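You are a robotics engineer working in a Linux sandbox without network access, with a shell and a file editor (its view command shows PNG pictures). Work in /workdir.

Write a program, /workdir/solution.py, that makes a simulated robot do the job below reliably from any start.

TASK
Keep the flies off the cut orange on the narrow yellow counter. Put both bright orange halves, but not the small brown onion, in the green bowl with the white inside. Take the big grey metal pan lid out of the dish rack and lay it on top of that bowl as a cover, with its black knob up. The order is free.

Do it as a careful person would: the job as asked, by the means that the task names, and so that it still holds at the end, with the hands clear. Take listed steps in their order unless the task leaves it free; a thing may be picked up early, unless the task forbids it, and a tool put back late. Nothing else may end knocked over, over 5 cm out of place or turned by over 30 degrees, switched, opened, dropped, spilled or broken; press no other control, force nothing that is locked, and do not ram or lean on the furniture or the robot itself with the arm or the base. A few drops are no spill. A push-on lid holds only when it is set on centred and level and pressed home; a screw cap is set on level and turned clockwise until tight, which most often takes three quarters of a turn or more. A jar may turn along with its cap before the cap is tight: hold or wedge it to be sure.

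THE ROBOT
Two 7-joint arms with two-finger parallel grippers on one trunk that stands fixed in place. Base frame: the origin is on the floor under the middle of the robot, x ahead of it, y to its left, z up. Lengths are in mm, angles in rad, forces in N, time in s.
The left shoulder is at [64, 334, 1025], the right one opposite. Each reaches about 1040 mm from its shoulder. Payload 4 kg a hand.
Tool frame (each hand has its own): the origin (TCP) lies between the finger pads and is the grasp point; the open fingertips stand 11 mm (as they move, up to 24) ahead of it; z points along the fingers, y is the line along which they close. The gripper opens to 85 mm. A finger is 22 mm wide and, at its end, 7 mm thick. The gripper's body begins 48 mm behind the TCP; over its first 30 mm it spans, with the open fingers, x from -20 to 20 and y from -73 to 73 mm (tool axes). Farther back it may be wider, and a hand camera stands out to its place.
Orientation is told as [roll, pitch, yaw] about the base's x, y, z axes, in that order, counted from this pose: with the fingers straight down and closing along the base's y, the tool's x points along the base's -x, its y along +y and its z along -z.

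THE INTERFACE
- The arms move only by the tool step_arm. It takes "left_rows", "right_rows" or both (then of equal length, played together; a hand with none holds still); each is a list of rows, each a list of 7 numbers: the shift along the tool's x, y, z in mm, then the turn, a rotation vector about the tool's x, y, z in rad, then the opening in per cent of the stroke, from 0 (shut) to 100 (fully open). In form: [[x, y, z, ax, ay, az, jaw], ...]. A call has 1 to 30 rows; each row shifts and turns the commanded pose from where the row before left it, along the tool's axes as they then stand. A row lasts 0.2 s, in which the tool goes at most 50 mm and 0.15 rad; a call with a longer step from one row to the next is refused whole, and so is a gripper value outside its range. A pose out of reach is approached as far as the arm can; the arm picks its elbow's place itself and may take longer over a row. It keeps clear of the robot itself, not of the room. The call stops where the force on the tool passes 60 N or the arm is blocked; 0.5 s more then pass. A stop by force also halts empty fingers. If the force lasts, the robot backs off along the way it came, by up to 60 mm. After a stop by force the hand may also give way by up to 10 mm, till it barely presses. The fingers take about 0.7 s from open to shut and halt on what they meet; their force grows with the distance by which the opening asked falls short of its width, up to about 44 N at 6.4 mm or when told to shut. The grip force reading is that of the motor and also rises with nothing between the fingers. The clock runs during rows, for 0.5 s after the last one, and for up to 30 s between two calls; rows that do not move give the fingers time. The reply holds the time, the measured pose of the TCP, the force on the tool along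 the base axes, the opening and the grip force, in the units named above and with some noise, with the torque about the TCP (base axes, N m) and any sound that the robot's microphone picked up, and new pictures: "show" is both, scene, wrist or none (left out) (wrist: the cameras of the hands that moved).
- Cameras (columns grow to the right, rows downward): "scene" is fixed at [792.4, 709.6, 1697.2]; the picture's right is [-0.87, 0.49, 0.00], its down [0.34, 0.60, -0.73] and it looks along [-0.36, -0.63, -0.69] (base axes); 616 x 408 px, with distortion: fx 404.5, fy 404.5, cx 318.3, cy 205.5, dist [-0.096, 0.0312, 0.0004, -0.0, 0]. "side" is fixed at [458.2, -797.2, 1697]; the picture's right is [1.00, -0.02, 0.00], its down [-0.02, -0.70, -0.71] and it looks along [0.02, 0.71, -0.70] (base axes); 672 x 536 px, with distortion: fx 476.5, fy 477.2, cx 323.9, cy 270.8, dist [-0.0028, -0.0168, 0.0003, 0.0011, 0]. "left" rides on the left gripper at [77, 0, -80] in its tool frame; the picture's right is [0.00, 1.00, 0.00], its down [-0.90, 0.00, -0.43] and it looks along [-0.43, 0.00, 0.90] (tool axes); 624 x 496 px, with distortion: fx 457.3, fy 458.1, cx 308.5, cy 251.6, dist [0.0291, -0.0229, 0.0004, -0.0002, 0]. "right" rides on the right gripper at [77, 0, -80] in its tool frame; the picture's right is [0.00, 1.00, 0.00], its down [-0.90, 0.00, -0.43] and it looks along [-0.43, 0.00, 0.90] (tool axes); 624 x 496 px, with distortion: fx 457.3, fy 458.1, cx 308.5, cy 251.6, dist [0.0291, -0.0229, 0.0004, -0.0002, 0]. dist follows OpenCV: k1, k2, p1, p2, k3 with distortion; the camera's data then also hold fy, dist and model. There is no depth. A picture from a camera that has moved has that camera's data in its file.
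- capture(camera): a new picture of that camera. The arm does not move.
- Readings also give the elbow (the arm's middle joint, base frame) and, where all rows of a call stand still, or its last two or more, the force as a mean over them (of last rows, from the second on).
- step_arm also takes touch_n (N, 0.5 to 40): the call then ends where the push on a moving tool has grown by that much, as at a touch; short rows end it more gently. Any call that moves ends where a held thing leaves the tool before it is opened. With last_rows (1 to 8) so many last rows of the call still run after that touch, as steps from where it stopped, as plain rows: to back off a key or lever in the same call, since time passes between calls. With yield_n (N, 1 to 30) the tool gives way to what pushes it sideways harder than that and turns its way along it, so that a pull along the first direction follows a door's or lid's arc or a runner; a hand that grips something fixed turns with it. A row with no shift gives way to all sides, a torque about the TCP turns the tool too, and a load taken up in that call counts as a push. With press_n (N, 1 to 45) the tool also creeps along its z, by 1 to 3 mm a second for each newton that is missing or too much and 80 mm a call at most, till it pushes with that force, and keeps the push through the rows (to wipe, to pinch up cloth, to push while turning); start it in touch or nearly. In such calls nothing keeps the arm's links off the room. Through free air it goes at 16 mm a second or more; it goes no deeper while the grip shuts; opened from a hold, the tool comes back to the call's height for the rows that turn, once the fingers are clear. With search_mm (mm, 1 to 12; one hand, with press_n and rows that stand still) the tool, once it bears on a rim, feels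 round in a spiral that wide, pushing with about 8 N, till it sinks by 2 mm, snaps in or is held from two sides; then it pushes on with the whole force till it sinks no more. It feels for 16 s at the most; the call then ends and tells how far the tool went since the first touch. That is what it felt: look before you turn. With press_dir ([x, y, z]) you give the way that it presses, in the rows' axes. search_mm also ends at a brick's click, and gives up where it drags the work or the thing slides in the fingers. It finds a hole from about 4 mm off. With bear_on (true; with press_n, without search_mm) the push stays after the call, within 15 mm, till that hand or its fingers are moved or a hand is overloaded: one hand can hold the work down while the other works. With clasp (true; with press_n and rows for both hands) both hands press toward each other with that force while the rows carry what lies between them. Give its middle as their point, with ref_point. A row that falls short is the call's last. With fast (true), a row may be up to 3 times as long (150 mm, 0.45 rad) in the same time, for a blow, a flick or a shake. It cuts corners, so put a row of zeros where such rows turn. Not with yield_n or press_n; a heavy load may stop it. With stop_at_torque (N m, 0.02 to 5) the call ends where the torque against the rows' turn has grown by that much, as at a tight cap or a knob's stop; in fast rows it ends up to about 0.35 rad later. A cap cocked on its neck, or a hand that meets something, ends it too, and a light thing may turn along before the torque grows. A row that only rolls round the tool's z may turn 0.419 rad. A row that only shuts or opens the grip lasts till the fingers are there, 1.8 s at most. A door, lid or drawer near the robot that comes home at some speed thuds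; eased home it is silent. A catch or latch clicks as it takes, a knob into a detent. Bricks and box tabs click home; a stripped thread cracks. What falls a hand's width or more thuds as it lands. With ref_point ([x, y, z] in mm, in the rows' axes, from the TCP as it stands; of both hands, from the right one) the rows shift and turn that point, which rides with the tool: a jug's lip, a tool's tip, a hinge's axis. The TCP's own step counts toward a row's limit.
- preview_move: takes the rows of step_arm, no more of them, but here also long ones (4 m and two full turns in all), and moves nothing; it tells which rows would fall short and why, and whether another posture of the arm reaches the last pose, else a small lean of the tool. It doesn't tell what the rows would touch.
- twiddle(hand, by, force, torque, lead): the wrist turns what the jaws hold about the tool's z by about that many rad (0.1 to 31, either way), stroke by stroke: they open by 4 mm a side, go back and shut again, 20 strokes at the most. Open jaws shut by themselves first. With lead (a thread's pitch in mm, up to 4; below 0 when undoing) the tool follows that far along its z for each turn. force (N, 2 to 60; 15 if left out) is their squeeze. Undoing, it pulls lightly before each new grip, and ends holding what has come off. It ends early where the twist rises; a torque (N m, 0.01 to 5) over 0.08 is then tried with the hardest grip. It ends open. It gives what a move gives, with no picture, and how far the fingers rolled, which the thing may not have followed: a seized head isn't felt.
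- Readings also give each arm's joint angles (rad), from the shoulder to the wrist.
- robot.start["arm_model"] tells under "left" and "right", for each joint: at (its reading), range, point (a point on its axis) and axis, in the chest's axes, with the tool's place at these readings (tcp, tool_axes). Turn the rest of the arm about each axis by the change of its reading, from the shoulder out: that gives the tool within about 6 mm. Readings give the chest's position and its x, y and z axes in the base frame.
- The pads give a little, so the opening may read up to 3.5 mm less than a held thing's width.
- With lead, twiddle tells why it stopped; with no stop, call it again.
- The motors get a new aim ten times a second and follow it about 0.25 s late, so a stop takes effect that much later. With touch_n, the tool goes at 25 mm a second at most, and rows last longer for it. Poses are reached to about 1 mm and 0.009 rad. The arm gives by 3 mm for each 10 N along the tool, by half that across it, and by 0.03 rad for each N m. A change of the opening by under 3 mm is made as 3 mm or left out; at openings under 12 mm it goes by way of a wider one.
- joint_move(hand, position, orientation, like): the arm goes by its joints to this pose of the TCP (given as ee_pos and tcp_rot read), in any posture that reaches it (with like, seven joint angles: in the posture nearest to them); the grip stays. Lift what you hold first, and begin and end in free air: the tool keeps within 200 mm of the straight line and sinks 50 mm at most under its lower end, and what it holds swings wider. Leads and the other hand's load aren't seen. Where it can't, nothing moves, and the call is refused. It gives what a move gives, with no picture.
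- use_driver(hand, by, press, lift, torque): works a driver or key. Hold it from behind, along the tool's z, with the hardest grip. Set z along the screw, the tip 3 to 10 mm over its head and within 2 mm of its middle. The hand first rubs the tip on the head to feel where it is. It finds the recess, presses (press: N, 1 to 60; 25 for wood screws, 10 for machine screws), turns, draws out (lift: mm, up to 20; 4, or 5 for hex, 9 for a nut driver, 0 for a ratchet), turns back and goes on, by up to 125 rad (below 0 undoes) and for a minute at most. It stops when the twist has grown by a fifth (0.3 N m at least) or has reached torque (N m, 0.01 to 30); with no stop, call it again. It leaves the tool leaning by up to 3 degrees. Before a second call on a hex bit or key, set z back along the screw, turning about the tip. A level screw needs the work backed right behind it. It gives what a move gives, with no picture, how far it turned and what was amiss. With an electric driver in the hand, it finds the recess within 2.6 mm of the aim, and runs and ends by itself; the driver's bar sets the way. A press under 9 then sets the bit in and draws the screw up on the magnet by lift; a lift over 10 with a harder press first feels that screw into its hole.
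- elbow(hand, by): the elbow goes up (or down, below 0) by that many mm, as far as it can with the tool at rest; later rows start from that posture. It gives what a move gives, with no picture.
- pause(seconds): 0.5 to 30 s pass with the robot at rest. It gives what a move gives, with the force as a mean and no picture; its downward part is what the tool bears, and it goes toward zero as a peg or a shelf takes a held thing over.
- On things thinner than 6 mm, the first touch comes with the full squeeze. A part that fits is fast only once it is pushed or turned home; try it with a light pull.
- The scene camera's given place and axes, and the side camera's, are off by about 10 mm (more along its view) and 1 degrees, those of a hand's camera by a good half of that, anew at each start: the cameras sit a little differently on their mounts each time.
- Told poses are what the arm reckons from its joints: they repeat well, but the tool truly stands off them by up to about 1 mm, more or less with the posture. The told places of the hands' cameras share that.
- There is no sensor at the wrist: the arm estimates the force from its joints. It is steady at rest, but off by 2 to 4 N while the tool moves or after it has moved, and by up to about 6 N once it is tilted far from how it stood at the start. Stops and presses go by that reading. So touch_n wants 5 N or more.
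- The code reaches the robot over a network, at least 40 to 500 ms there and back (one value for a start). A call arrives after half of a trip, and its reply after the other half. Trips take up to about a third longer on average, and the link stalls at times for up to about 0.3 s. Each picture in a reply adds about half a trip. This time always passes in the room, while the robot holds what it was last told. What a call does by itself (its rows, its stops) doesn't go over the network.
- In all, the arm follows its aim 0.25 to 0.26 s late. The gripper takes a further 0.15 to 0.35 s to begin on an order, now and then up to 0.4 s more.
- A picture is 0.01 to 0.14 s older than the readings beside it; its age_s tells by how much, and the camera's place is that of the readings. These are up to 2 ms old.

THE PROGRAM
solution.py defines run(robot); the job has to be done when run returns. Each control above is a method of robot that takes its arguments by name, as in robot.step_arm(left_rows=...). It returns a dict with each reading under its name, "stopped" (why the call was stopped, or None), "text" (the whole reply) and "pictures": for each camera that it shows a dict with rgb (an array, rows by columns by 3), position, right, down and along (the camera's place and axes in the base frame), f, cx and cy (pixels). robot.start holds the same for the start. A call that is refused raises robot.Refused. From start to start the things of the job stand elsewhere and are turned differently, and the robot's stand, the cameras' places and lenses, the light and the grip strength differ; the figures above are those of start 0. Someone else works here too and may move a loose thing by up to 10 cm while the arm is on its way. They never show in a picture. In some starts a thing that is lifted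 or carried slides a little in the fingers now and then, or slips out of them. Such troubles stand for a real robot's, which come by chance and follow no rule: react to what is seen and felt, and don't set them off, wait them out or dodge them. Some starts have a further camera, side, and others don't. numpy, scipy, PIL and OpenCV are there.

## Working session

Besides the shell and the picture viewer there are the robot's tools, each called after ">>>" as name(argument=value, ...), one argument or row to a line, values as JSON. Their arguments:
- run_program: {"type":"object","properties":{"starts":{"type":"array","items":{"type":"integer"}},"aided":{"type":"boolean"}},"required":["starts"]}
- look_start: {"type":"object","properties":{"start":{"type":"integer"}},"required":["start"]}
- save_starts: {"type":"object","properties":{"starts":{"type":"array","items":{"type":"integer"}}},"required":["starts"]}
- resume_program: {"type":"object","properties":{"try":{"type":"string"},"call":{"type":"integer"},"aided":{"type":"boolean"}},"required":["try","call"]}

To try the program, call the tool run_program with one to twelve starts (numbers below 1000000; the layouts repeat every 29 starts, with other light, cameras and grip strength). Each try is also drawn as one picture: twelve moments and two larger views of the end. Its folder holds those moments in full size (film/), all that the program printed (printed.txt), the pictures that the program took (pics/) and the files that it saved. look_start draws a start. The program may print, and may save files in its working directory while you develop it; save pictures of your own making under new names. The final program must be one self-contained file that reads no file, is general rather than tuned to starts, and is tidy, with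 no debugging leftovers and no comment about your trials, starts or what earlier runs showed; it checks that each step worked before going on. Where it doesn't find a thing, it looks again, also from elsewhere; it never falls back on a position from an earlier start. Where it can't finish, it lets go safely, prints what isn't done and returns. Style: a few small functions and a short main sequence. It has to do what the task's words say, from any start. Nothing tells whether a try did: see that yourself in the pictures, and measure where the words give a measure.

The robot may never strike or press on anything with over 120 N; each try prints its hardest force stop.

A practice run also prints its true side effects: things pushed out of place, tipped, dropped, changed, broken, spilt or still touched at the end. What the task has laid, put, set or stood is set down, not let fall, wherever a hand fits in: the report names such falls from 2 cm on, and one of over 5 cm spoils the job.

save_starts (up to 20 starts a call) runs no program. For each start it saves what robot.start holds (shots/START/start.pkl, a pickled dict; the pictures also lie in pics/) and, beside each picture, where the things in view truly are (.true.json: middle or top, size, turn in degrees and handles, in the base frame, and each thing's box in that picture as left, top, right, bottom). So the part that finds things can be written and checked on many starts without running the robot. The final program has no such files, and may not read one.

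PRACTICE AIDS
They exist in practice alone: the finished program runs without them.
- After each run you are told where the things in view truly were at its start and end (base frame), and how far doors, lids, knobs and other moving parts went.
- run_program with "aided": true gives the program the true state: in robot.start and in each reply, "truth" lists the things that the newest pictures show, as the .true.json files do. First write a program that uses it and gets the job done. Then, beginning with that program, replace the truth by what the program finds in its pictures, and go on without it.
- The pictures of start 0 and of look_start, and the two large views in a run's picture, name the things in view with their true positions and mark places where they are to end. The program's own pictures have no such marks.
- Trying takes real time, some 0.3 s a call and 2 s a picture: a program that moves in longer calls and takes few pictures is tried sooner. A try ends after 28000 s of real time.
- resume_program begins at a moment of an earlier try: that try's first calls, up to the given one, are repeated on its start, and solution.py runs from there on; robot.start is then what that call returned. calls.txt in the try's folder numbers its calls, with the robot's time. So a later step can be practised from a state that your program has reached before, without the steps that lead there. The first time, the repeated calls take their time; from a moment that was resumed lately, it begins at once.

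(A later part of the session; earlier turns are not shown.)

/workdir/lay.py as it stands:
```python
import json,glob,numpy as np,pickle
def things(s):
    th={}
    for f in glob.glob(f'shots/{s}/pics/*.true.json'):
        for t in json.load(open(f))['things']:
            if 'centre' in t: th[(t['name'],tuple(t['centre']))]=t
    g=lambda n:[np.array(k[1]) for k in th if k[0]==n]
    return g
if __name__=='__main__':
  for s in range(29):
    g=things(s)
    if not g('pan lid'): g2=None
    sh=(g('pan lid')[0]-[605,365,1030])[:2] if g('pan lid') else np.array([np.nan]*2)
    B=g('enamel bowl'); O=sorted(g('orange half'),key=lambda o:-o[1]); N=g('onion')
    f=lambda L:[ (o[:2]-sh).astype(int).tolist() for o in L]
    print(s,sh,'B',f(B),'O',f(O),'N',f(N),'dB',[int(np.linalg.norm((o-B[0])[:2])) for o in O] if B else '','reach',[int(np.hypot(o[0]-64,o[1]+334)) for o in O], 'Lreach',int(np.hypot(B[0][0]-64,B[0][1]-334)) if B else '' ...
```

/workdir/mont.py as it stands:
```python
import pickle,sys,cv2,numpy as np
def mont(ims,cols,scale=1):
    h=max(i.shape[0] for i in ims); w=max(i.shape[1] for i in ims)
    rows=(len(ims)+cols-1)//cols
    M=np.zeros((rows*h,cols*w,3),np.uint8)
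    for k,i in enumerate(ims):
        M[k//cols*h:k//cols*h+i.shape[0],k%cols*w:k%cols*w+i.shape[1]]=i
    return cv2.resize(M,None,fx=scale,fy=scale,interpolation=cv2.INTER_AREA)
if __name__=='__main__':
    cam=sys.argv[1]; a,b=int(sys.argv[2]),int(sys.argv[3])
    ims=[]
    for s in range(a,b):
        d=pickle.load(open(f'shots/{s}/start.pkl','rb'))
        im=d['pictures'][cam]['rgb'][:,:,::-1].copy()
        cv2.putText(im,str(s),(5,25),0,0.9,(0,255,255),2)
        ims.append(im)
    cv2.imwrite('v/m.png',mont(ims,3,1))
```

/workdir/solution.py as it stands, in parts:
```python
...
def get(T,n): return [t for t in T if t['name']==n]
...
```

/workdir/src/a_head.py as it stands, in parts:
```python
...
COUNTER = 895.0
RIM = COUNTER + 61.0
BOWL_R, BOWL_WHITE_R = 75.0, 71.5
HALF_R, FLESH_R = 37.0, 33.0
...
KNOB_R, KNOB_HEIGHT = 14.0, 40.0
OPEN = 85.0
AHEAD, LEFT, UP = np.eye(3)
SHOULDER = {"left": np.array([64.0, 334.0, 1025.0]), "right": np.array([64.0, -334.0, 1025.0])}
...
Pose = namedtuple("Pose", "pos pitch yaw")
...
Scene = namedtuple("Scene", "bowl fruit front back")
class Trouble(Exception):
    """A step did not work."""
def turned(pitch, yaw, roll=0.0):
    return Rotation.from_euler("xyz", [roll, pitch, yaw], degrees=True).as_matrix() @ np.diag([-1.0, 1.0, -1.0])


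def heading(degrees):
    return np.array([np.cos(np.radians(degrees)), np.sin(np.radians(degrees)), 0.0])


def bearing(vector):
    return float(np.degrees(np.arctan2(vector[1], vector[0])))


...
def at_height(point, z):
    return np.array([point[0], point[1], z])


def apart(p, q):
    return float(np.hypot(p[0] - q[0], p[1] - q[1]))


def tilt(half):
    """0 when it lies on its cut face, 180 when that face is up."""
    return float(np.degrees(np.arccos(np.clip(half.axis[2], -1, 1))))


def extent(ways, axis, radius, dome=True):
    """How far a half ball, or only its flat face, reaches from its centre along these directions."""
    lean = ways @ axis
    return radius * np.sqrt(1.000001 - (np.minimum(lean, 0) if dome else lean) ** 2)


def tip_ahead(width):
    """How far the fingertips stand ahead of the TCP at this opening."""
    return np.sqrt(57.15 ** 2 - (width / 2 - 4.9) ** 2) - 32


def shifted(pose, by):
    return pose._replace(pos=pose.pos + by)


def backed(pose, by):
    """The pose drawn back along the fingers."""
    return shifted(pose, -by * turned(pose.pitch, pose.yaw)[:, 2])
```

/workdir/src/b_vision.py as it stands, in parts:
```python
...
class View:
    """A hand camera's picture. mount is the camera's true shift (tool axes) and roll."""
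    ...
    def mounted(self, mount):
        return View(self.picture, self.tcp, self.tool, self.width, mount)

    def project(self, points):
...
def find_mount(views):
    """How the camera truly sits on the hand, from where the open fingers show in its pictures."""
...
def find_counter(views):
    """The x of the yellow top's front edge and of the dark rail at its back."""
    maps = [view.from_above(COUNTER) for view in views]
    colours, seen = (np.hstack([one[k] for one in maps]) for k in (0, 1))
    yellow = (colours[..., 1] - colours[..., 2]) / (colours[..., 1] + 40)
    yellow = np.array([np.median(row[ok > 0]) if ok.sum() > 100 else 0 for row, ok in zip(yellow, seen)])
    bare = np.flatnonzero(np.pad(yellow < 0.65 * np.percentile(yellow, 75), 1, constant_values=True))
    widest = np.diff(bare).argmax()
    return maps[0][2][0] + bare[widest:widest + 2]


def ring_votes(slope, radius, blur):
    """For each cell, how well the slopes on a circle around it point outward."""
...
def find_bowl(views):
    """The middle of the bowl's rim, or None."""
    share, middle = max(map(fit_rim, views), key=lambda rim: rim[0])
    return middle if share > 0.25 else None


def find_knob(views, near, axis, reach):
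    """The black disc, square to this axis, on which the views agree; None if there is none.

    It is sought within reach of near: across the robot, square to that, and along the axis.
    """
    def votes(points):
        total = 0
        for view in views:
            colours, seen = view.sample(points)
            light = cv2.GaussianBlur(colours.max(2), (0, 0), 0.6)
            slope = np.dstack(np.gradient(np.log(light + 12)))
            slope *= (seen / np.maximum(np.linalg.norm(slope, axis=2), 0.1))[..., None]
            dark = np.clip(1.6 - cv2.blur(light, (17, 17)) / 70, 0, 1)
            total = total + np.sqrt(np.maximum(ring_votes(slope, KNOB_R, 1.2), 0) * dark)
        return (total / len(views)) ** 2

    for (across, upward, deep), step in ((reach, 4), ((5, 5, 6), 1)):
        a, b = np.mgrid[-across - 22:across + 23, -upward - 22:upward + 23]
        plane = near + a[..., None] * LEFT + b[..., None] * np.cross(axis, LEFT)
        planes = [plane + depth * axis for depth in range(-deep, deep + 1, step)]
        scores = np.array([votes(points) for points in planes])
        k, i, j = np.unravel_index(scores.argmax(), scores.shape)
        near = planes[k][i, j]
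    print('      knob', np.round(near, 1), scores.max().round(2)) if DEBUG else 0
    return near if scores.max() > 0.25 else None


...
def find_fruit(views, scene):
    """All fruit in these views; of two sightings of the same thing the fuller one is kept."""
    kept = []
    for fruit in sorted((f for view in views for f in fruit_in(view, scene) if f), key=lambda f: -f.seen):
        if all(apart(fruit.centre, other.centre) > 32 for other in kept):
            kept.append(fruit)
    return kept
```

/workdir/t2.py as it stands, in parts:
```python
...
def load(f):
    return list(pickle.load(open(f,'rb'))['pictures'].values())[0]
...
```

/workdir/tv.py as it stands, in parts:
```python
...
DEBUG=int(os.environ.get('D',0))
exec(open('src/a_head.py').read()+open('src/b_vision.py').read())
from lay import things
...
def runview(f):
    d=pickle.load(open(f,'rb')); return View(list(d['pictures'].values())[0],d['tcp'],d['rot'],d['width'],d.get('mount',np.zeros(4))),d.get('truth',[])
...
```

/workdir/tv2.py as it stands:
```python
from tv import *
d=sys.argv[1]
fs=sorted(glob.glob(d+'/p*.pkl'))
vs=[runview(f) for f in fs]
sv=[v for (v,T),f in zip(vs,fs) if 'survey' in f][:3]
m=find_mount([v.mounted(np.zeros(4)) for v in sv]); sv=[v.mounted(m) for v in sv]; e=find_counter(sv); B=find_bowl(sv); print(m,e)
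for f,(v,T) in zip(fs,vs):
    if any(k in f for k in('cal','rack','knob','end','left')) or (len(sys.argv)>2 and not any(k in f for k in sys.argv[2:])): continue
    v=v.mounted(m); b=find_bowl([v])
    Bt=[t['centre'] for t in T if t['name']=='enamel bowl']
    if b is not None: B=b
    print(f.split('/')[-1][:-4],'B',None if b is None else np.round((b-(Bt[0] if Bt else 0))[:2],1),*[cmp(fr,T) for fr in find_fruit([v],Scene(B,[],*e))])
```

View /workdir/v/m.png

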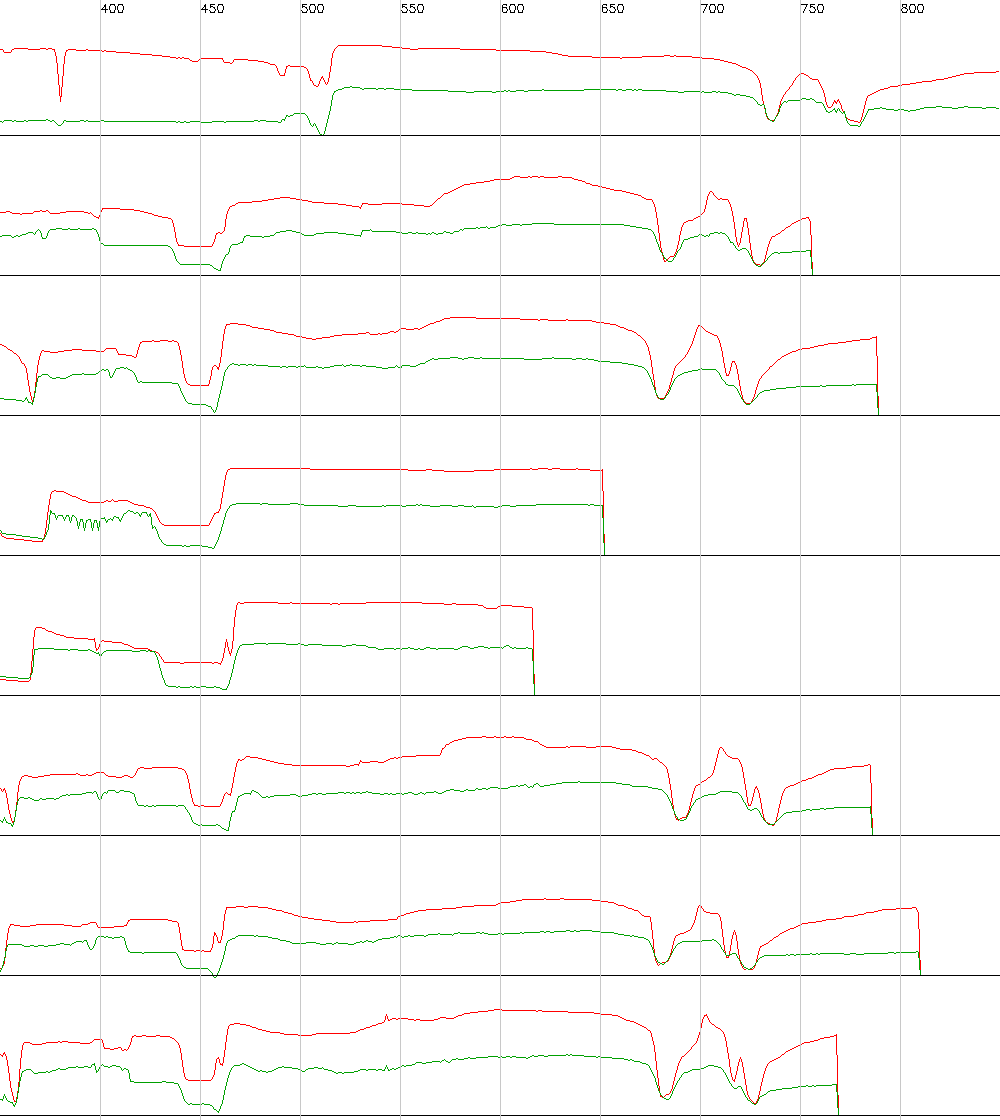

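```bash
cd /workdir; python3 - <<'E'
s=open('src/b_vision.py').read()
s=s.replace("""    yellow = (colours[..., 1] - colours[..., 2]) / (colours[..., 1] + 40)
    yellow = np.array([np.median(row[ok > 0]) if ok.sum() > 100 else 0 for row, ok in zip(yellow, seen)])
    bare = np.flatnonzero(np.pad(yellow < 0.65 * np.percentile(yellow, 75), 1, constant_values=True))
""","""    yellow = [np.median((row[:, 1] - row[:, 2])[ok > 0]) if ok.sum() > 100 else 0 for row, ok in zip(colours, seen)]
    bare = np.flatnonzero(np.pad(yellow < 0.5 * np.percentile(yellow, 80), 1, constant_values=True))
""")
open('src/b_vision.py','w').write(s)
E
cat > src/c_motion.py <<'E'


# ---------------------------------------------------------------- moving

# The open hand as balls: x, y, z in the tool's axes, and the radius.
HAND = np.array([(x, side * y, z, r) for side in (-1, 1) for x, y, z, r in (
    (-6, 46, 6, 6), (6, 46, 6, 6), (0, 50, -8, 11), (0, 55, -24, 14), (0, 58, -48, 18), (0, 25, -68, 24),
    (58, 28, -135, 22))] + [(80, 0, -88, 17), (-47, 0, -85, 16), (-47, 0, -110, 16)]
    + [(0, 0, z, 42) for z in range(-110, -320, -40)], float)


class Arm:
    """One arm. lane is the x at which it has room to turn its hand around."""

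    def __init__(self, robot, hand):
        self.robot, self.hand = robot, hand
        self.side = 1 if hand == "left" else -1
        self.jaws, self.lane, self.mount, self.taken_at = OPEN, 500.0, None, None
        self.read(robot.start)

    def read(self, reply):
        roll, pitch, yaw = np.degrees(reply[self.hand + "_tcp_rot"])
        self.pose = Pose(np.array(reply[self.hand + "_ee_pos"], float), pitch, yaw)
        self.tool = turned(pitch, yaw, roll)
        self.width, self.squeeze = reply[self.hand + "_width"], reply[self.hand + "_grip_force"]
        return reply

    def holds(self):
        return self.squeeze > 3 and self.width > self.jaws + 1

    def twist(self, pose):
        """The yaw counted from the middle of the wrist's range, whose ends lie at plus and minus 180."""
        return (pose.yaw - bearing(pose.pos - SHOULDER[self.hand])) % 360 - 180

    def swing(self, start, goal):
        """The change of yaw from start to goal that stays within the wrist's range."""
        shoulder = SHOULDER[self.hand]
        return self.twist(goal) - self.twist(start) + bearing(goal.pos - shoulder) - bearing(start.pos - shoulder)

    def route(self, goal):
        """The poses on the way to goal: a wide turn is made in the lane, with the fingers pointing down."""
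        if abs(self.swing(self.pose, goal)) < 60:
            return [goal]
        middle = (self.pose.pos + goal.pos) / 2
        middle[0] = min(middle[0], self.lane)
        ends = [Pose(middle, 0, end.yaw + bearing(middle - SHOULDER[self.hand]) - bearing(end.pos - SHOULDER[self.hand]))
                for end in (self.pose, goal)]
        return ends + [goal]

    def rows(self, poses, step, turn):
        rows, start, tool = [], self.pose, self.tool
        for goal in poses:
            shift, angles = goal.pos - start.pos, np.array([goal.pitch - start.pitch, self.swing(start, goal)])
            count = int(max(np.linalg.norm(shift) / step, np.linalg.norm(angles) / turn)) + 1
            for k in range(1, count + 1):
                new = turned(*([start.pitch, start.yaw] + angles * k / count))
                turning = Rotation.from_matrix(tool.T @ new).as_rotvec()
                rows.append([*(tool.T @ shift / count).tolist(), *turning.tolist(), self.jaws / OPEN * 100])
                tool = new
            start = goal
        return rows

    def play(self, rows, **options):
        for first in range(0, len(rows), 30):
            reply = self.read(self.robot.step_arm(**{self.hand + "_rows": rows[first:first + 30]}, **options))
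            if reply["stopped"]:
                return reply["stopped"]
        return None

    def reaches(self, poses):
        reply = self.robot.preview_move(**{self.hand + "_rows": self.rows(poses, 300, 35)})
        return not reply.get(self.hand + " hand would fall short")

    def move(self, *poses, step=35):
        stopped = self.play(self.rows(poses, step, 7.5))
        goal = poses[-1]
        askew = Rotation.from_matrix(self.tool.T @ turned(goal.pitch, goal.yaw)).magnitude()
        if stopped or np.linalg.norm(self.pose.pos - goal.pos) > 8 or askew > 0.1:
            raise Trouble(stopped or f"the {self.hand} hand fell short")

    def travel(self, goal, step=35):
        self.move(*self.route(goal), step=step)

    def feel_to(self, goal, force=8):
        """Moves slowly till it is there or touches something; tells how far it stayed short."""
        self.play(self.rows([goal], 5, 2), touch_n=force)
        return float(np.linalg.norm(self.pose.pos - goal.pos))

    def set_jaws(self, width):
        self.jaws = width
        self.play([[0, 0, 0, 0, 0, 0, width / OPEN * 100]] * 3)

    def home(self):
        self.read(self.robot.joint_move(hand=self.hand, position=[400.0, self.side * 334.0, 1200.0],
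                                        orientation=[0.0, 0.0, -0.6], like=[0, 0.1, 0, 1.3, 0, 1.8, 2.55 * -self.side]))

    def look(self):
        picture = self.robot.capture(camera=self.hand)["pictures"][self.hand]
        return View(picture, self.pose.pos, self.tool, self.width, np.zeros(4) if self.mount is None else self.mount)

    def look_from(self, poses):
        """Pictures from those of the poses that are in reach. The first lot also settles the camera's mount."""
        views = []
        for pose in poses:
            if self.reaches(self.route(pose)):
                self.travel(pose, step=45)
                views.append(self.look())
        if not views:
            raise Trouble("no place to look from is in reach")
        if self.mount is None:
            self.mount = find_mount(views)
        return [view.mounted(self.mount) for view in views]


def obstacles(scene, but=None):
    """The things on the counter as upright cylinders: the middle of the top, and the radius."""
    things = [(scene.bowl, BOWL_R)]
    for fruit in scene.fruit:
        if fruit is not but:
            things.append((fruit.centre + UP * extent(UP, fruit.axis, HALF_R), HALF_R))
    return things


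def clearance(pose, things, wall):
    """The least gap between the hand and these things or the wall behind the counter."""
    balls = pose.pos + HAND[:, :3] @ turned(pose.pitch, pose.yaw).T
    gaps = np.where(balls[:, 2] > COUNTER + 20, wall + 20, wall) - balls[:, 0]
    for top, radius in things:
        aside = np.linalg.norm(balls[:, :2] - top[:2], axis=1) - radius
        gaps = np.minimum(gaps, np.hypot(np.maximum(aside, 0), np.maximum(balls[:, 2] - top[2], 0)))
    return (gaps - HAND[:, 3]).min()


def best_pose(arm, options, things, wall, above):
    """Of these pairs of cost and pose, a cheap one that leaves room and is reached by way of above(pose)."""
    def worth(cost, pose):
        outward = abs(arm.twist(pose)) if pose.pitch < 0 else 180 - abs(arm.twist(pose))
        awkward = max(abs(arm.twist(pose)) - 155, 0) + (max(abs(outward - 115) - 25, 0) if abs(pose.pitch) > 15 else 0)
        room = min(clearance(backed(pose, by), things, wall) for by in (0, 30, 60))
        return min(room, 20) + 5 * min(room, 0) - cost - awkward - abs(arm.swing(arm.pose, pose)) / 40

    for _, pose in sorted(options, key=lambda option: -worth(*option))[:30]:
        if clearance(pose, things, wall) > -6 and arm.reaches(arm.route(above(pose)) + [pose]):
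            return pose
    raise Trouble("no pose with room for the hand is in reach")
E
cat > src/d_task.py <<'E'


# ---------------------------------------------------------------- the orange

SURVEY = [Pose(np.array([505.0, -130.0, 1170.0]), 0, 0), Pose(np.array([510.0, -370.0, 1170.0]), 0, -28),
          Pose(np.array([490.0, -600.0, 1160.0]), -4, -55)]
WIDER_SURVEY = [Pose(np.array([450.0, 0.0, 1150.0]), 0, 15), Pose(np.array([520.0, -250.0, 1130.0]), 0, -15),
                Pose(np.array([520.0, -490.0, 1130.0]), 0, -45), Pose(np.array([490.0, -720.0, 1130.0]), -15, -70)]
HOLD = 67.0
TIPS_IN = 14.0
MOST_PITCH = 65.0


def halves(scene, in_bowl):
    found = [f for f in scene.fruit if f.kind == "half" and (apart(f.centre, scene.bowl) < BOWL_R) == in_bowl]
    return sorted(found, key=lambda half: apart(half.centre, scene.bowl))


def survey(arm):
    """Looks along the counter, and again from elsewhere if the bowl or a half is missing."""
    views, scene = [], None
    for poses in (SURVEY, WIDER_SURVEY):
        views += arm.look_from(poses[::-1] if arm.pose.pos[1] < poses[1].pos[1] else poses)
        bowl = find_bowl(views)
        if bowl is not None:
            scene = Scene(bowl, [], *find_counter(views))
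            scene = scene._replace(fruit=find_fruit(views, scene))
            arm.lane = (scene.front + scene.back) / 2
            if sum(fruit.kind == "half" and fruit.seen > 0.9 for fruit in scene.fruit) == 2:
                break
    if scene is None:
        raise Trouble("the bowl was not found")
    return scene


def grip_at(half, pitch, yaw):
    """The pose that takes a half across the width of its cut face."""
    tool = turned(pitch, yaw)
    if tilt(half) < 60:
        return Pose(half.centre - 2 * heading(yaw) - tool @ [11 if pitch else 0, 0, tip_ahead(HOLD)], pitch, yaw)
    return Pose(half.centre + tool[:, 2] * (TIPS_IN - tip_ahead(HOLD)), pitch, yaw)


def take(arm, half, grips, scene):
    """Takes the half with the best of these grips and lifts it. Returns it as it lies in the tool's axes."""
    def above(pose):
        return shifted(backed(pose, 60), 50 * UP)

    things = obstacles(scene, but=half)[apart(half.centre, scene.bowl) < BOWL_R:]
    grip = best_pose(arm, [(cost, grip_at(half, pitch, yaw)) for cost, pitch, yaw in grips], things, scene.back, above)
    arm.move(*arm.route(above(grip)), backed(grip, 60))
    again = min(find_fruit([arm.look()], scene), key=lambda fruit: apart(fruit.centre, half.centre), default=None)
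    if again is None or apart(again.centre, half.centre) > 15:
        raise Trouble("the half is no longer where it was seen")
    alike = again.kind == "half" and abs(tilt(again) - tilt(half)) < 20
    moved = at_height(again.centre - half.centre, 0) * alike
    if arm.feel_to(shifted(grip, moved)) > 10:
        raise Trouble("the fingers met something on the way to the half")
    for width in (64, 61, 58):
        arm.set_jaws(width)
        if arm.squeeze > 12 or arm.squeeze < 2:
            break
    if not arm.holds():
        raise Trouble("the fingers closed on nothing")
    arm.taken_at = arm.pose
    held = half._replace(centre=arm.tool.T @ (half.centre + moved - arm.pose.pos), axis=arm.tool.T @ half.axis)
    arm.move(shifted(arm.pose, 70 * UP), step=15)
    return held


def release(arm, width):
    """Opens the fingers and draws them clear."""
    arm.taken_at = None
    arm.set_jaws(width)
    arm.move(shifted(backed(arm.pose, 35), 10 * UP), step=8)
    arm.jaws = OPEN
    arm.move(shifted(backed(arm.pose, 30), 60 * UP), step=25)


def turn_over(arm, half, scene):
    """Swings a half toward cut side up and lets go of it on a free spot, where it rolls onto its dome."""
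    if 25 < tilt(half) < 155:
        grips = [(abs(off) + abs(pitch) / 5, pitch, bearing(half.axis) + off) for pitch in (0, -30) for off in (0, -10, 10, -20, 20)]
    else:
        pitches = (0,) if apart(half.centre, scene.bowl) < BOWL_R else (-42, -35) if tilt(half) < 90 else (-25,)
        grips = [(pitch / 2, pitch, yaw) for pitch in pitches for yaw in range(0, 360, 10)]
    held = take(arm, half, grips, scene)
    pitch = min(MOST_PITCH, arm.pose.pitch + 180 - tilt(half))
    things, options = obstacles(scene, but=half), []
    for y in half.centre[1] + np.arange(-400, 401, 25):
        rest = np.array([arm.lane - 5, y, COUNTER + HALF_R + 2])
        for yaw in range(0, 360, 15):
            face = rest - heading(yaw) * (30 if tilt(half) < 90 else 0)
            room = min(apart(spot, top) - radius - HALF_R for top, radius in things for spot in (rest, face))
            far = max(apart(rest, SHOULDER[arm.hand]) - 580, 0) + max(y - max(scene.bowl[1], -150), 0) * 5
            options.append((apart(rest, half.centre) / 30 + max(35 - room, 0) * 2 + far / 5,
                            Pose(face - turned(pitch, yaw) @ held.centre, pitch, yaw)))
    goal = best_pose(arm, options, things, scene.back, lambda pose: shifted(pose, 50 * UP))
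    arm.move(*arm.route(shifted(goal, 50 * UP)), shifted(goal, 25 * UP), step=20)
    arm.feel_to(goal)
    release(arm, OPEN)


def put_in_bowl(arm, half, scene):
    """Sets a half in cut side up: the first to one side, the second opposite, over the first one's edge."""
    def above(pose):
        return pose._replace(pos=at_height(pose.pos, RIM + 55))

    held = take(arm, half, [(0, 0, yaw) for yaw in range(0, 360, 10)], scene)
    first = halves(scene, in_bowl=True)
    if first:
        way = bearing(scene.bowl - first[0].centre)
        places = [(cost, 31 * heading(way) + (COUNTER + 57 - RIM) * UP, way + turn)
                  for cost, turn in ((0, 0), (5, 180), (8, -15), (8, 15))]
    else:
        places = [(0, 25 * heading(yaw) + (COUNTER + 46 - RIM) * UP, yaw) for yaw in range(0, 360, 10)]
    bowl = scene.bowl
    for _ in range(4):
        options = [(cost, Pose(bowl + place - turned(0, yaw) @ held.centre, 0, yaw)) for cost, place, yaw in places]
        goal = best_pose(arm, options, [], scene.back, above)
        arm.travel(above(goal), step=25)
        seen = find_bowl([arm.look()])
        if seen is None:
            seen = find_bowl(arm.look_from([shifted(arm.pose, 110 * UP - 40 * AHEAD)]))
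        if seen is None:
            break
        if apart(seen, bowl) < 8:
            goal = shifted(goal, seen - bowl)
            arm.move(shifted(goal, 30 * UP), step=15)
            arm.feel_to(goal)
            return release(arm, 77)
        bowl = seen
    raise Trouble("the bowl is no longer where it was seen")


def recover(arm):
    """Sets down what the hand still holds, where it was taken, and draws the hand back."""
    try:
        if arm.taken_at and arm.holds():
            arm.travel(shifted(arm.taken_at, 70 * UP), step=20)
            arm.feel_to(arm.taken_at)
    except Trouble as trouble:
        print("Could not take it back:", trouble)
        arm.feel_to(arm.pose._replace(pos=at_height(arm.pose.pos, COUNTER + 30)))
    arm.taken_at = None
    arm.set_jaws(OPEN)
    clear = shifted(backed(arm.pose, 30), UP * max(RIM + 110 - arm.pose.pos[2], 0))
    arm.play(arm.rows([clear], 20, 5))


def fill_bowl(arm):
    """Works till both halves lie low in the bowl. Returns the scene then, or None if that fails."""
    for _ in range(14):
        try:
            scene = survey(arm)
            inside, outside = halves(scene, in_bowl=True), halves(scene, in_bowl=False)
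            askew = [half for half in inside if tilt(half) < 120]
            if askew:
                turn_over(arm, askew[0], scene)
            elif len(inside) >= 2:
                return scene
            elif not outside:
                raise Trouble("a half was not found")
            elif tilt(outside[0]) > 155 and apart(outside[0].centre, SHOULDER[arm.hand]) < 660:
                put_in_bowl(arm, outside[0], scene)
            else:
                turn_over(arm, outside[0], scene)
        except Trouble as trouble:
            print("Trying again:", trouble)
            recover(arm)
    return None


# ---------------------------------------------------------------- the lid

KNOB_AXIS = np.array([-np.cos(np.radians(15)), 0.0, -np.sin(np.radians(15))])
KNOB_IN_HAND = np.array([0.0, 0.0, 15.5])
RACK_VIEWS = [Pose(np.array([450.0, y, 1090.0]), -50, -8) for y in (340.0, 430.0, 520.0)]


def knob_pose(knob, pitch, yaw):
    return Pose(knob - turned(pitch, yaw) @ KNOB_IN_HAND, pitch, yaw)


def take_lid(arm):
    """Takes the lid by its knob and lifts it clear of the rack."""
    arm.home()
    views = arm.look_from(RACK_VIEWS)
    knob = find_knob(views, np.array([610.0, 430.0, 1030.0]), KNOB_AXIS, (200, 70, 80))
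    if knob is None:
        raise Trouble("the lid's knob was not found")
    views = arm.look_from([Pose(knob + [-100, y, 45], -52, -8) for y in (45, -30)])
    knob = find_knob(views, knob, KNOB_AXIS, (20, 20, 24))
    if knob is None:
        raise Trouble("the lid's knob was not found again")
    grip = knob_pose(knob, -40, 0)
    arm.jaws = 50
    arm.move(backed(grip, 70), backed(grip, 35), step=20)
    if arm.feel_to(grip) > 6:
        raise Trouble("the fingers met something on the way to the knob")
    arm.set_jaws(0)
    if not 24 < arm.width < 31:
        raise Trouble("the fingers missed the knob")
    arm.lane = knob[0] - 70
    arm.move(shifted(grip, [-5, 0, 20]), step=5)
    arm.move(shifted(grip, [-40, 0, 150]), step=20)


def lay_lid(left, right, scene):
    """Lays the lid on the bowl while the other hand's camera watches the bowl."""
    def over(bowl, height):
        return knob_pose(bowl + UP * (KNOB_HEIGHT + height), 45, bearing(bowl - SHOULDER["left"]) + 180)

    bowl = scene.bowl
    right.travel(Pose(bowl - 215 * heading(70) + 160 * UP, -22, 70))
    left.move(*left.route(over(bowl, 150)._replace(pos=np.array([left.lane, left.pose.pos[1] - 150, 1160]))), step=25)
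    left.travel(over(bowl, 120), step=25)
    seen = find_bowl([right.look()])
    left.move(over(bowl, 60), step=15)
    seen = find_bowl([right.look()])
    left.move(over(bowl, 25), step=10)
    left.feel_to(over(bowl, -10))
    print('knob height', (left.pose.pos + left.tool @ KNOB_IN_HAND)[2] - RIM)
    release(left, 52)
    left.look()
    right.look()
    right.travel(Pose(bowl - 200 * heading(70) + 40 * UP, -42, 70))
    right.look()


def run(robot):
    left, right = Arm(robot, "left"), Arm(robot, "right")
    left.home()
    right.home()
    scene = fill_bowl(right)
    if scene is None:
        print("Not done: the halves are not both in the bowl.")
        return
    take_lid(left)
    lay_lid(left, right, scene)
E
cat > src/z_debug.py <<'E'


# ---- practice logging
import pickle, sys, traceback
DEBUG = 1
_log = open('log.txt', 'w')
def print(*a):
    _log.write(' '.join(map(str, a)) + '\n'); _log.flush()
_S = dict(n=0, truth={}, last='', t=0)
def _truth(reply):
    T = [t for t in reply.get('truth', []) or [] if t['name'] in ('orange half', 'enamel bowl', 'pan lid', 'onion')]
    s = ' | '.join(f"{t['name'][:4]} {[int(v) for v in t['centre']]} t{t['tilt']}" for t in sorted(T, key=lambda t: (t['name'], -t['centre'][1])))
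    if s and s != _S['last']:
        print('     T', s); _S['last'] = s
def _caller():
    return next((f.name for f in reversed(traceback.extract_stack()[:-2]) if f.name not in ('look_from', '<listcomp>', '_look', 'look')), '')
_read0 = Arm.read
def _read(self, reply):
    _S['reply'] = reply; _S['t'] = reply.get('clock', 0)
    return _read0(self, reply)
Arm.read = _read
_play0 = Arm.play
def _play(self, rows, **o):
    st = _play0(self, rows, **o); r = _S['reply']; h = self.hand
    print(f" {h[0]} {len(rows):2d}{'t' if o else ' '} {np.round(self.pose.pos).astype(int).tolist()} p{self.pose.pitch:.0f} y{self.pose.yaw:.0f} w{self.width}/{self.jaws:.0f} g{self.squeeze} F{np.round(r[h+'_wrist_force']).astype(int).tolist()} q{np.round(r[h+'_joint angles'],1).tolist()} t{r['clock']:.0f}".replace(', ', ','), (st or '')[:90])
    _truth(r)
    return st
Arm.play = _play
_reach0 = Arm.reaches
def _reach(self, poses):
    ok = _reach0(self, poses)
    if not ok: print('   unreachable', np.round(poses[-1].pos), round(poses[-1].pitch), round(poses[-1].yaw))
    return ok
Arm.reaches = _reach
def _look(self):
    r = self.robot.capture(camera=self.hand); _S['n'] += 1
    m = np.zeros(4) if self.mount is None else self.mount
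    name = f"p{_S['n']:02d}_{_caller()}{'_left' if self.hand == 'left' else ''}"
    pickle.dump(dict(pictures=r['pictures'], truth=r.get('truth', []), width=self.width, tcp=self.pose.pos, rot=self.tool, mount=m), open(name + '.pkl', 'wb'))
    print('   look', name); _truth(r)
    return View(r['pictures'][self.hand], self.pose.pos, self.tool, self.width, m)
Arm.look = _look
def _wrap(name, fmt):
    f = globals()[name]
    def g(*a, **k):
        out = f(*a, **k); print('  ', name, fmt(out, *a)); return out
    globals()[name] = g
def _fr(f): return f"{f.kind[0]} {np.round(f.centre + (18.5 * f.axis if f.kind == 'half' else 0)).astype(int).tolist()} t{tilt(f):.0f} s{f.seen:.2f}"
_wrap('find_fruit', lambda out, *a: ' | '.join(map(_fr, out)))
_wrap('find_bowl', lambda out, *a: None if out is None else np.round(out[:2], 1))
_wrap('find_counter', lambda out, *a: out)
_wrap('find_mount', lambda out, *a: np.round(out, 3))
_wrap('best_pose', lambda p, arm, opts, things, wall, above: f"{np.round(p.pos)} p{p.pitch:.0f} y{p.yaw:.0f} clear {clearance(p, things, wall):.0f}")
for _n in ('turn_over', 'put_in_bowl', 'recover', 'take_lid', 'lay_lid'):
    def _mk(n, f):
        def g(*a, **k):
            print('==', n, _S['t']); return f(*a, **k)
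        return g
    globals()[_n] = _mk(_n, globals()[_n])
_run0 = run
def run(robot):
    try:
        _run0(robot)
    except Exception:
        print(traceback.format_exc())
    print('END', _S['t'])
E
cat > mk.sh <<'E'
#!/bin/bash
cd /workdir
if [ "$1" = final ]; then cat src/a_head.py src/b_vision.py src/c_motion.py src/d_task.py | grep -v 'if DEBUG' > solution.py
else cat src/a_head.py src/b_vision.py src/c_motion.py src/d_task.py src/z_debug.py $1 > solution.py; fi
python3 -m py_compile solution.py && wc -l solution.py
E
chmod +x mk.sh; ./mk.sh; python3 tv2.py runs/014_start15 survey | head -1; grep -n "left" runs/014_start15/log.txt | head -3 | cut -c1-200; python3 - <<'E'
import pickle,numpy as np
d=pickle.load(open('/workdir/shots/0/start.pkl','rb'))
for h in('left','right'):
    m=d['arm_model'][h]
    print(h,[ (j['range'],j['axis']) for j in (m['joints'] if 'joints' in m else m)] if 1 else '')
E
```

```text
807 solution.py
[ 4.0106369  -7.01169931 -1.26312355  0.01044474] [515. 733.]
1:  left move [ 400.  334. 1200.] 0 35 err [0.  0.5 0.7] 0.2  F [1.5, -0.8, 0.5] w 85.3 0.1 q [0.3, 0.1, 0.4, 1.3, -0.0, 1.8, 2.6] t 2.2
36:  right move [ 575. -291.  934.] 65 270 err [ 0.3  1.1 16.8] 0.7 stopped in row 5 (right hand): the held thing left the tool; the commanded pose  F [1.5, -0.6, 2.6] w 65.3 2.3 q [-0.7, 1.0, -0.6, 1
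81:  right move [ 690. -449.  976.] -32 320 err [ 0.1 -0.1 -1.6] 0.4 stopped in row 4 (right hand): the held thing left the tool; the commanded pose  F [0.0, 1.8, -0.2] w 64.3 0.0 q [-0.1, 0.6, -0.2, Traceback (most recent call last):
  File "<stdin>", line 5, in <module>
TypeError: string indices must be integers, not 'str'
```

```bash
cd /workdir; python3 - <<'E'
s=open('src/d_task.py').read()
s=s.replace("[Pose(np.array([450.0, y, 1090.0]), -50, -8) for y in (340.0, 430.0, 520.0)]","[Pose(np.array([470.0, y, 1085.0]), -40, -8) for y in (370.0, 440.0, 510.0)]")
s=s.replace("[Pose(knob + [-100, y, 45], -52, -8) for y in (45, -30)]","[Pose(knob + [-70, y, 30], -40, -5) for y in (45, -30)]")
open('src/d_task.py','w').write(s)
s=open('src/b_vision.py').read()
s=s.replace("""            total = total + np.sqrt(np.maximum(ring_votes(slope, KNOB_R, 1.2), 0) * dark)
        return (total / len(views)) ** 2""","""            total = total + ring_votes(slope, KNOB_R, 1.2) * dark
        return total / len(views)""").replace("scores.max() > 0.25 else","scores.max() > 0.1 else")
open('src/b_vision.py','w').write(s)
E
cat > src/x_lid.py <<'E'
def _run0(robot):
    left, right = Arm(robot, "left"), Arm(robot, "right")
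    left.home(); right.home()
    scene = survey(right)
    take_lid(left)
    lay_lid(left, right, scene)
E
./mk.sh src/x_lid.py
```

```text
813 solution.py
```

>>> run_program(
  starts=[0,6,26,28],
  aided=true,
)

```text
start 0: the program ran to its end; ended at 93 s after 49 calls; force stops 0; side effects: none; picture: runs/015_start0/film.png
truly, at the start (base frame, mm): orange half middle [600.0, -339.0, 914.0], turned -68.0 degrees; enamel bowl middle [564.0, -142.0, 925.0], turned 179.0 degrees; orange half middle [580.0, -461.0, 914.0], turned -119.0 degrees; pan lid middle [605.0, 365.0, 1030.0], turned 180.0 degrees; salad bowl middle [705.0, 145.0, 1002.0], turned 0.0 degrees; dish soap bottle middle [735.0, -12.0, 1026.0], turned 0.0 degrees; mixing bowl middle [705.0, 145.0, 962.0], turned 0.0 degrees
truly, at the end (base frame, mm): orange half middle [600.0, -339.0, 914.0], turned -68.0 degrees; enamel bowl middle [563.0, -141.0, 925.0], turned 174.0 degrees; orange half middle [580.0, -461.0, 914.0], turned -119.0 degrees; pan lid middle [543.0, -134.0, 978.0], turned 140.0 degrees; onion middle [563.0, -571.0, 921.0], turned 0.0 degrees; dish soap bottle middle [735.0, -12.0, 1026.0], turned 0.0 degrees; left hutch door middle [726.0, -403.0, 1199.0], slid to 0.0 (shut 0.0, open 500.0); salad bowl middle [705.0, 145.0, 1002.0], turned 0.0 degrees; mixing bowl middle [705.0, 145.0, 962.0], turned 0.0 degrees
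truly, parts that move: left hutch door slides from 0 (shut) to 500 (open) mm: 0 at the start, 0 to 0 on the way, 0 at the end; counter drawer slides from 0 (shut) to 312 (open) mm: 45 at the start, 45 to 45 on the way, 45 at the end; right hutch door slides from 0 (shut) to 500 (open) mm: 0 at the start, 0 to 0 on the way, 0 at the end

start 6: the program ran to its end; ended at 83 s after 49 calls; force stops 0; side effects: none; picture: runs/015_start6/film.png
truly, at the start (base frame, mm): orange half middle [529.0, -231.0, 914.0], turned 48.0 degrees; enamel bowl middle [563.0, 26.0, 925.0], turned -164.0 degrees; orange half middle [589.0, -416.0, 914.0], turned -162.0 degrees; pan lid middle [605.0, 515.0, 1030.0], turned 180.0 degrees; left hutch door middle [726.0, -253.0, 1199.0], slid to 0.0 (shut 0.0, open 500.0)
truly, at the end (base frame, mm): orange half middle [529.0, -231.0, 914.0], turned 48.0 degrees; enamel bowl middle [563.0, 26.0, 925.0], turned -163.0 degrees; orange half middle [589.0, -416.0, 914.0], turned -162.0 degrees; pan lid middle [560.0, 27.0, 978.0], turned 151.0 degrees; dish soap bottle middle [735.0, 138.0, 1026.0], turned 0.0 degrees; left hutch door middle [726.0, -253.0, 1199.0], slid to 0.0 (shut 0.0, open 500.0); salad bowl middle [705.0, 295.0, 1002.0], turned 0.0 degrees; mixing bowl middle [705.0, 295.0, 962.0], turned 0.0 degrees; onion middle [563.0, -527.0, 921.0], turned 0.0 degrees
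truly, parts that move: left hutch door slides from 0 (shut) to 500 (open) mm: 0 at the start, 0 to 0 on the way, 0 at the end; counter drawer slides from 0 (shut) to 312 (open) mm: 45 at the start, 45 to 45 on the way, 45 at the end; right hutch door slides from 0 (shut) to 500 (open) mm: 0 at the start, 0 to 0 on the way, 0 at the end

start 26: the program ran to its end; ended at 96 s after 49 calls; force stops 0; side effects: none; picture: runs/015_start26/film.png
truly, at the start (base frame, mm): orange half middle [551.0, -536.0, 914.0], turned 92.0 degrees; enamel bowl middle [583.0, -356.0, 925.0], turned 45.0 degrees; orange half middle [534.0, -731.0, 914.0], turned -99.0 degrees; pan lid middle [605.0, 365.0, 1030.0], turned 180.0 degrees; dish soap bottle middle [735.0, -12.0, 1026.0], turned 0.0 degrees; left hutch door middle [726.0, -403.0, 1199.0], slid to 0.0 (shut 0.0, open 500.0); salad bowl middle [705.0, 145.0, 1002.0], turned 0.0 degrees; mixing bowl middle [705.0, 145.0, 962.0], turned 0.0 degrees
truly, at the end (base frame, mm): orange half middle [551.0, -536.0, 914.0], turned 92.0 degrees; enamel bowl middle [584.0, -357.0, 925.0], turned 45.0 degrees; orange half middle [534.0, -731.0, 914.0], turned -99.0 degrees; pan lid middle [573.0, -335.0, 978.0], turned 129.0 degrees; left hutch door middle [726.0, -403.0, 1199.0], slid to 0.0 (shut 0.0, open 500.0); onion middle [563.0, -827.0, 921.0], turned 0.0 degrees; dish soap bottle middle [735.0, -12.0, 1026.0], turned 0.0 degrees
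truly, parts that move: left hutch door slides from 0 (shut) to 500 (open) mm: 0 at the start, 0 to 0 on the way, 0 at the end; counter drawer slides from 0 (shut) to 312 (open) mm: 45 at the start, 45 to 45 on the way, 45 at the end; right hutch door slides from 0 (shut) to 500 (open) mm: 0 at the start, 0 to 0 on the way, 0 at the end

start 28: the program ran to its end; ended at 98 s after 49 calls; force stops 0; side effects: none; picture: runs/015_start28/film.png
truly, at the start (base frame, mm): orange half middle [550.0, -474.0, 914.0], turned 14.0 degrees; enamel bowl middle [587.0, -325.0, 925.0], turned 92.0 degrees; orange half middle [693.0, -550.0, 914.0], turned 78.0 degrees; pan lid middle [655.0, 465.0, 1030.0], turned 180.0 degrees; dish soap bottle middle [785.0, 88.0, 1026.0], turned 0.0 degrees; left hutch door middle [776.0, -303.0, 1199.0], slid to 0.0 (shut 0.0, open 500.0); salad bowl middle [755.0, 245.0, 1002.0], turned 0.0 degrees
truly, at the end (base frame, mm): orange half middle [550.0, -474.0, 914.0], turned 14.0 degrees; enamel bowl middle [587.0, -325.0, 925.0], turned 92.0 degrees; orange half middle [693.0, -550.0, 914.0], turned 78.0 degrees; pan lid middle [579.0, -314.0, 978.0], turned 131.0 degrees; left hutch door middle [776.0, -303.0, 1199.0], slid to 0.0 (shut 0.0, open 500.0); onion middle [613.0, -729.0, 921.0], turned 0.0 degrees
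truly, parts that move: left hutch door slides from 0 (shut) to 500 (open) mm: 0 at the start, 0 to 0 on the way, 0 at the end; right hutch door slides from 0 (shut) to 500 (open) mm: 0 at the start, 0 to 0 on the way, 0 at the end; counter drawer slides from 0 (shut) to 312 (open) mm: 45 at the start, 45 to 45 on the way, 45 at the end
```

```bash
cd /workdir; cut -c1-200 runs/015_start0/log.txt; for s in 6 26 28; do echo; grep -E "knob|find_bowl|unreach|find_counter" runs/015_start$s/log.txt | cut -c1-150; tail -22 runs/015_start$s/log.txt | grep -o "pan .*"; done
```

```text
 r  6  [505,-129,1170] p-0 y0 w85.2/85 g0.1 F[0,0,1] q[0.3,0.5,-0.2,0.9,0.1,1.8,2.7] t22 
     T enam [564, -142, 925] t0 | oran [600, -339, 914] t0 | oran [580, -461, 914] t0 | pan  [605, 365, 1030] t105
   look p01_survey
 r  6  [510,-370,1171] p0 y-28 w85.2/85 g0.1 F[-1,1,0] q[-0.1,0.3,-0.0,1.0,0.0,1.8,2.7] t25 
     T enam [564, -142, 925] t0 | onio [563, -571, 921] t0 | oran [600, -339, 914] t0 | oran [580, -461, 914] t0 | pan  [605, 365, 1030] t105
   look p02_survey
 r  6  [489,-601,1159] p-4 y-55 w85.2/85 g0.1 F[-1,1,0] q[-0.5,0.4,0.1,0.9,-0.0,1.7,2.8] t28 
   look p03_survey
   find_mount [ 4.402e+00 -6.300e-01  8.094e+00  1.000e-03]
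   find_bowl [ 562.6 -143.3]
   find_counter [463. 680.]
   find_fruit o [559, -570, 921] t0 s1.19 | h [598, -340, 914] t0 s1.18 | h [578, -462, 914] t0 s1.18
== take_lid 27.7
 l  7  [470,370,1085] p-40 y-8 w85.2/85 g0.1 F[-3,1,1] q[-0.2,-0.2,0.1,2.1,-0.5,0.6,-2.4] t33 
   look p04_take_lid_left
 l  2  [470,441,1085] p-40 y-8 w85.2/85 g0.1 F[-3,1,0] q[-0.2,-0.1,0.3,2.1,-0.6,0.7,-2.1] t34 
   look p05_take_lid_left
 l  2  [470,510,1085] p-40 y-8 w85.2/85 g0.1 F[-1,-1,-1] q[-0.3,0.0,0.5,2.0,-0.7,0.8,-1.8] t36 
   look p06_take_lid_left
   find_mount [-7.0800e-01 -3.4000e-02  1.0375e+01 -7.0000e-03]
      knob [ 585.1  366.  1026.4] 0.54
 l  3  [514,411,1056] p-40 y-5 w85.2/85 g0.0 F[-2,0,0] q[-0.1,-0.0,0.2,2.1,-0.6,0.5,-2.2] t41 
   look p07_take_lid_left
 l  2  [516,336,1057] p-40 y-5 w85.2/85 g0.1 F[-1,-1,0] q[-0.0,-0.0,0.1,2.1,-0.3,0.4,-2.7] t43 
   look p08_take_lid_left
      knob [ 608.7  369.  1019.3] 0.6
 l  5  [576,368,1057] p-40 y0 w50.4/50 g0.1 F[-3,0,-2] q[-0.1,0.1,0.1,2.0,-0.2,0.4,-2.8] t46 
 l  7t [598,369,1033] p-40 y-0 w50.4/50 g0.4 F[-6,-2,0] q[-0.1,0.2,0.1,2.0,-0.3,0.3,-2.8] t48 
     T enam [564, -142, 925] t0 | onio [563, -571, 921] t0 | oran [600, -339, 914] t0 | oran [580, -461, 914] t0 | pan  [615, 365, 1028] t107
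 l  3  [598,369,1032] p-40 y-0 w27.6/0 g43.6 F[-4,-1,0] q[-0.1,0.2,0.1,2.0,-0.3,0.3,-2.8] t50 
     T enam [564, -142, 925] t0 | onio [563, -571, 921] t0 | oran [600, -339, 914] t0 | oran [580, -461, 914] t0 | pan  [617, 369, 1029] t106
 l  4  [594,369,1052] p-40 y0 w27.6/0 g43.5 F[-2,-1,-4] q[-0.1,0.1,0.1,1.9,-0.3,0.4,-2.8] t52 
     T enam [564, -142, 925] t0 | onio [563, -571, 921] t0 | oran [600, -339, 914] t0 | oran [580, -461, 914] t0 | pan  [613, 368, 1049] t105
 l  7  [558,369,1181] p-40 y-0 w27.6/0 g44.2 F[-2,1,-4] q[-0.0,-0.0,0.1,1.7,-0.1,0.8,-3.0] t54 
     T enam [564, -142, 925] t0 | onio [563, -571, 921] t0 | oran [600, -339, 914] t0 | oran [580, -461, 914] t0 | pan  [577, 368, 1178] t105
== lay_lid 54.1
 r 44  [490,-345,1117] p-22 y70 w85.2/85 g0.0 F[0,0,-1] q[0.3,0.3,0.8,1.5,-0.6,1.5,-1.4] t65 
 l 41  [539,220,1160] p45 y136 w27.6/0 g43.8 F[-2,0,-2] q[-1.1,0.1,-1.0,1.7,-0.6,0.9,1.1] t75 
     T enam [564, -142, 925] t0 | onio [563, -571, 921] t0 | oran [600, -339, 914] t0 | oran [580, -461, 914] t0 | pan  [540, 217, 1139] t17
 l 15  [555,-136,1127] p45 y137 w27.6/0 g44.3 F[0,1,-3] q[0.4,0.4,-0.5,1.4,0.4,0.6,-0.3] t79 
     T enam [564, -142, 925] t0 | onio [563, -571, 921] t0 | oran [600, -339, 914] t0 | oran [580, -461, 914] t0 | pan  [556, -138, 1107] t17
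   look p09_lay_lid
   find_bowl [ 565.9 -147.8]
 l  5  [554,-136,1067] p45 y136 w27.6/0 g43.7 F[-3,0,-5] q[0.5,0.5,-0.4,1.5,0.5,0.4,-0.4] t81 
     T enam [564, -142, 925] t0 | onio [563, -571, 921] t0 | oran [600, -339, 914] t0 | oran [580, -461, 914] t0 | pan  [554, -138, 1047] t17
   look p10_lay_lid
     T enam [564, -142, 925] t0 | onio [563, -571, 921] t0 | oran [600, -339, 914] t0 | oran [580, -461, 914] t0 | pan  [555, -137, 1047] t17
   find_bowl None
 l  4  [555,-135,1032] p45 y136 w27.6/0 g43.6 F[-2,1,-2] q[0.5,0.5,-0.3,1.6,0.5,0.3,-0.4] t83 
     T enam [564, -142, 925] t0 | onio [563, -571, 921] t0 | oran [600, -339, 914] t0 | oran [580, -461, 914] t0 | pan  [555, -137, 1011] t17
 l  7t [555,-137,1016] p46 y136 w27.6/0 g43.8 F[-2,-1,-1] q[0.6,0.5,-0.3,1.7,0.5,0.2,-0.4] t85 stopped in row 6 (left hand): the force on the tool changed by as much as was asked; the c
     T enam [564, -142, 925] t0 | onio [563, -571, 921] t0 | oran [600, -339, 914] t0 | oran [580, -461, 914] t0 | pan  [556, -139, 994] t11
knob height 48.8570390650782
 l  3  [555,-136,1016] p45 y136 w52.4/52 g0.0 F[-2,-1,-2] q[0.6,0.5,-0.3,1.6,0.5,0.3,-0.4] t87 
     T enam [563, -141, 925] t0 | onio [563, -571, 921] t0 | oran [600, -339, 914] t0 | oran [580, -461, 914] t0 | pan  [543, -134, 978] t0
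 l  6  [537,-118,1051] p45 y136 w52.4/52 g0.0 F[-1,-1,-2] q[0.5,0.4,-0.4,1.7,0.5,0.3,-0.4] t89 
 l  4  [522,-104,1132] p45 y137 w85.2/85 g0.1 F[-2,0,-1] q[0.4,0.3,-0.5,1.6,0.3,0.5,-0.2] t90 
   look p11_lay_lid_left
   look p12_lay_lid
 r  4  [495,-332,996] p-42 y70 w85.2/85 g0.1 F[1,-1,-1] q[-0.0,0.4,0.7,1.8,-1.0,1.4,-0.8] t93 
   look p13_lay_lid
END 92.6

   find_bowl [564.4  26.2]
   find_counter [467. 687.]
      knob [ 596.1  516.  1020.1] 0.47
      knob [ 603.9  518.  1018. ] 0.59
   find_bowl [562.9  33.9]
   find_bowl None
knob height 33.379834869918454
pan  [558, 30, 1105] t15
pan  [558, 29, 1105] t15
pan  [558, 30, 1046] t15
pan  [558, 30, 1011] t15
pan  [560, 27, 978] t0

   find_bowl [ 579.6 -352.8]
   find_counter [461. 678.]
      knob [ 589.5  364.  1021.4] 0.52
      knob [ 604.9  368.  1018.3] 0.6
   find_bowl [ 579.  -360.9]
   find_bowl None
knob height 43.7127071074741
pan  [574, -346, 1111] t22
pan  [575, -345, 1048] t22
pan  [574, -346, 1014] t22
pan  [575, -347, 990] t12
pan  [573, -335, 978] t0

   find_bowl [ 586.1 -322.4]
   find_counter [514. 732.]
      knob [ 653.4  465.  1018.8] 0.48
      knob [ 653.4  468.  1018.8] 0.6
   find_bowl [ 584.4 -331.2]
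   find_bowl [ 584.  -331.4]
knob height 41.78995400716781
pan  [579, -313, 1109] t19
pan  [579, -313, 1108] t19
pan  [579, -313, 1048] t20
pan  [580, -313, 1013] t20
pan  [580, -314, 988] t10
pan  [579, -314, 978] t0
```

View /workdir/runs/015_start0/film.png

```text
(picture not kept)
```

```bash
cd /workdir; python3 - <<'E'
from tv import *
from mont import mont
ims=[]
for s in (0,6,26,28):
    for n in (4,5,7,8,11):
        v,T=runview(glob.glob(f'runs/015_start{s}/p{n:02d}*.pkl')[0])
        if n<7: v=v.mounted(pickle.load(open(glob.glob(f'runs/015_start{s}/p07*.pkl')[0],'rb'))['mount'])
        K=np.array([t for t in T if t['name']=='pan lid'][0]['handles'][0]); p=v.project(K)
        im=np.clip(255*(v.rgb[:,:,::-1]/255)**0.55,0,255).astype(np.uint8).copy()
        im=cv2.getRectSubPix(im,(150,150),(float(p[0]),float(p[1]))); im=cv2.resize(im,None,fx=2,fy=2,interpolation=cv2.INTER_CUBIC)
        R=2*14*v.focal[0]/((K-v.origin)@v.axes[:,2])
        for a in range(0,360,30): cv2.circle(im,(int(150+R*np.cos(a/57.3)),int(150+R*np.sin(a/57.3))),1,(0,255,0),-1)
        ims.append(im)
cv2.imwrite('v/m.png',mont(ims,5,1))
E
```

```text
(no output)
```

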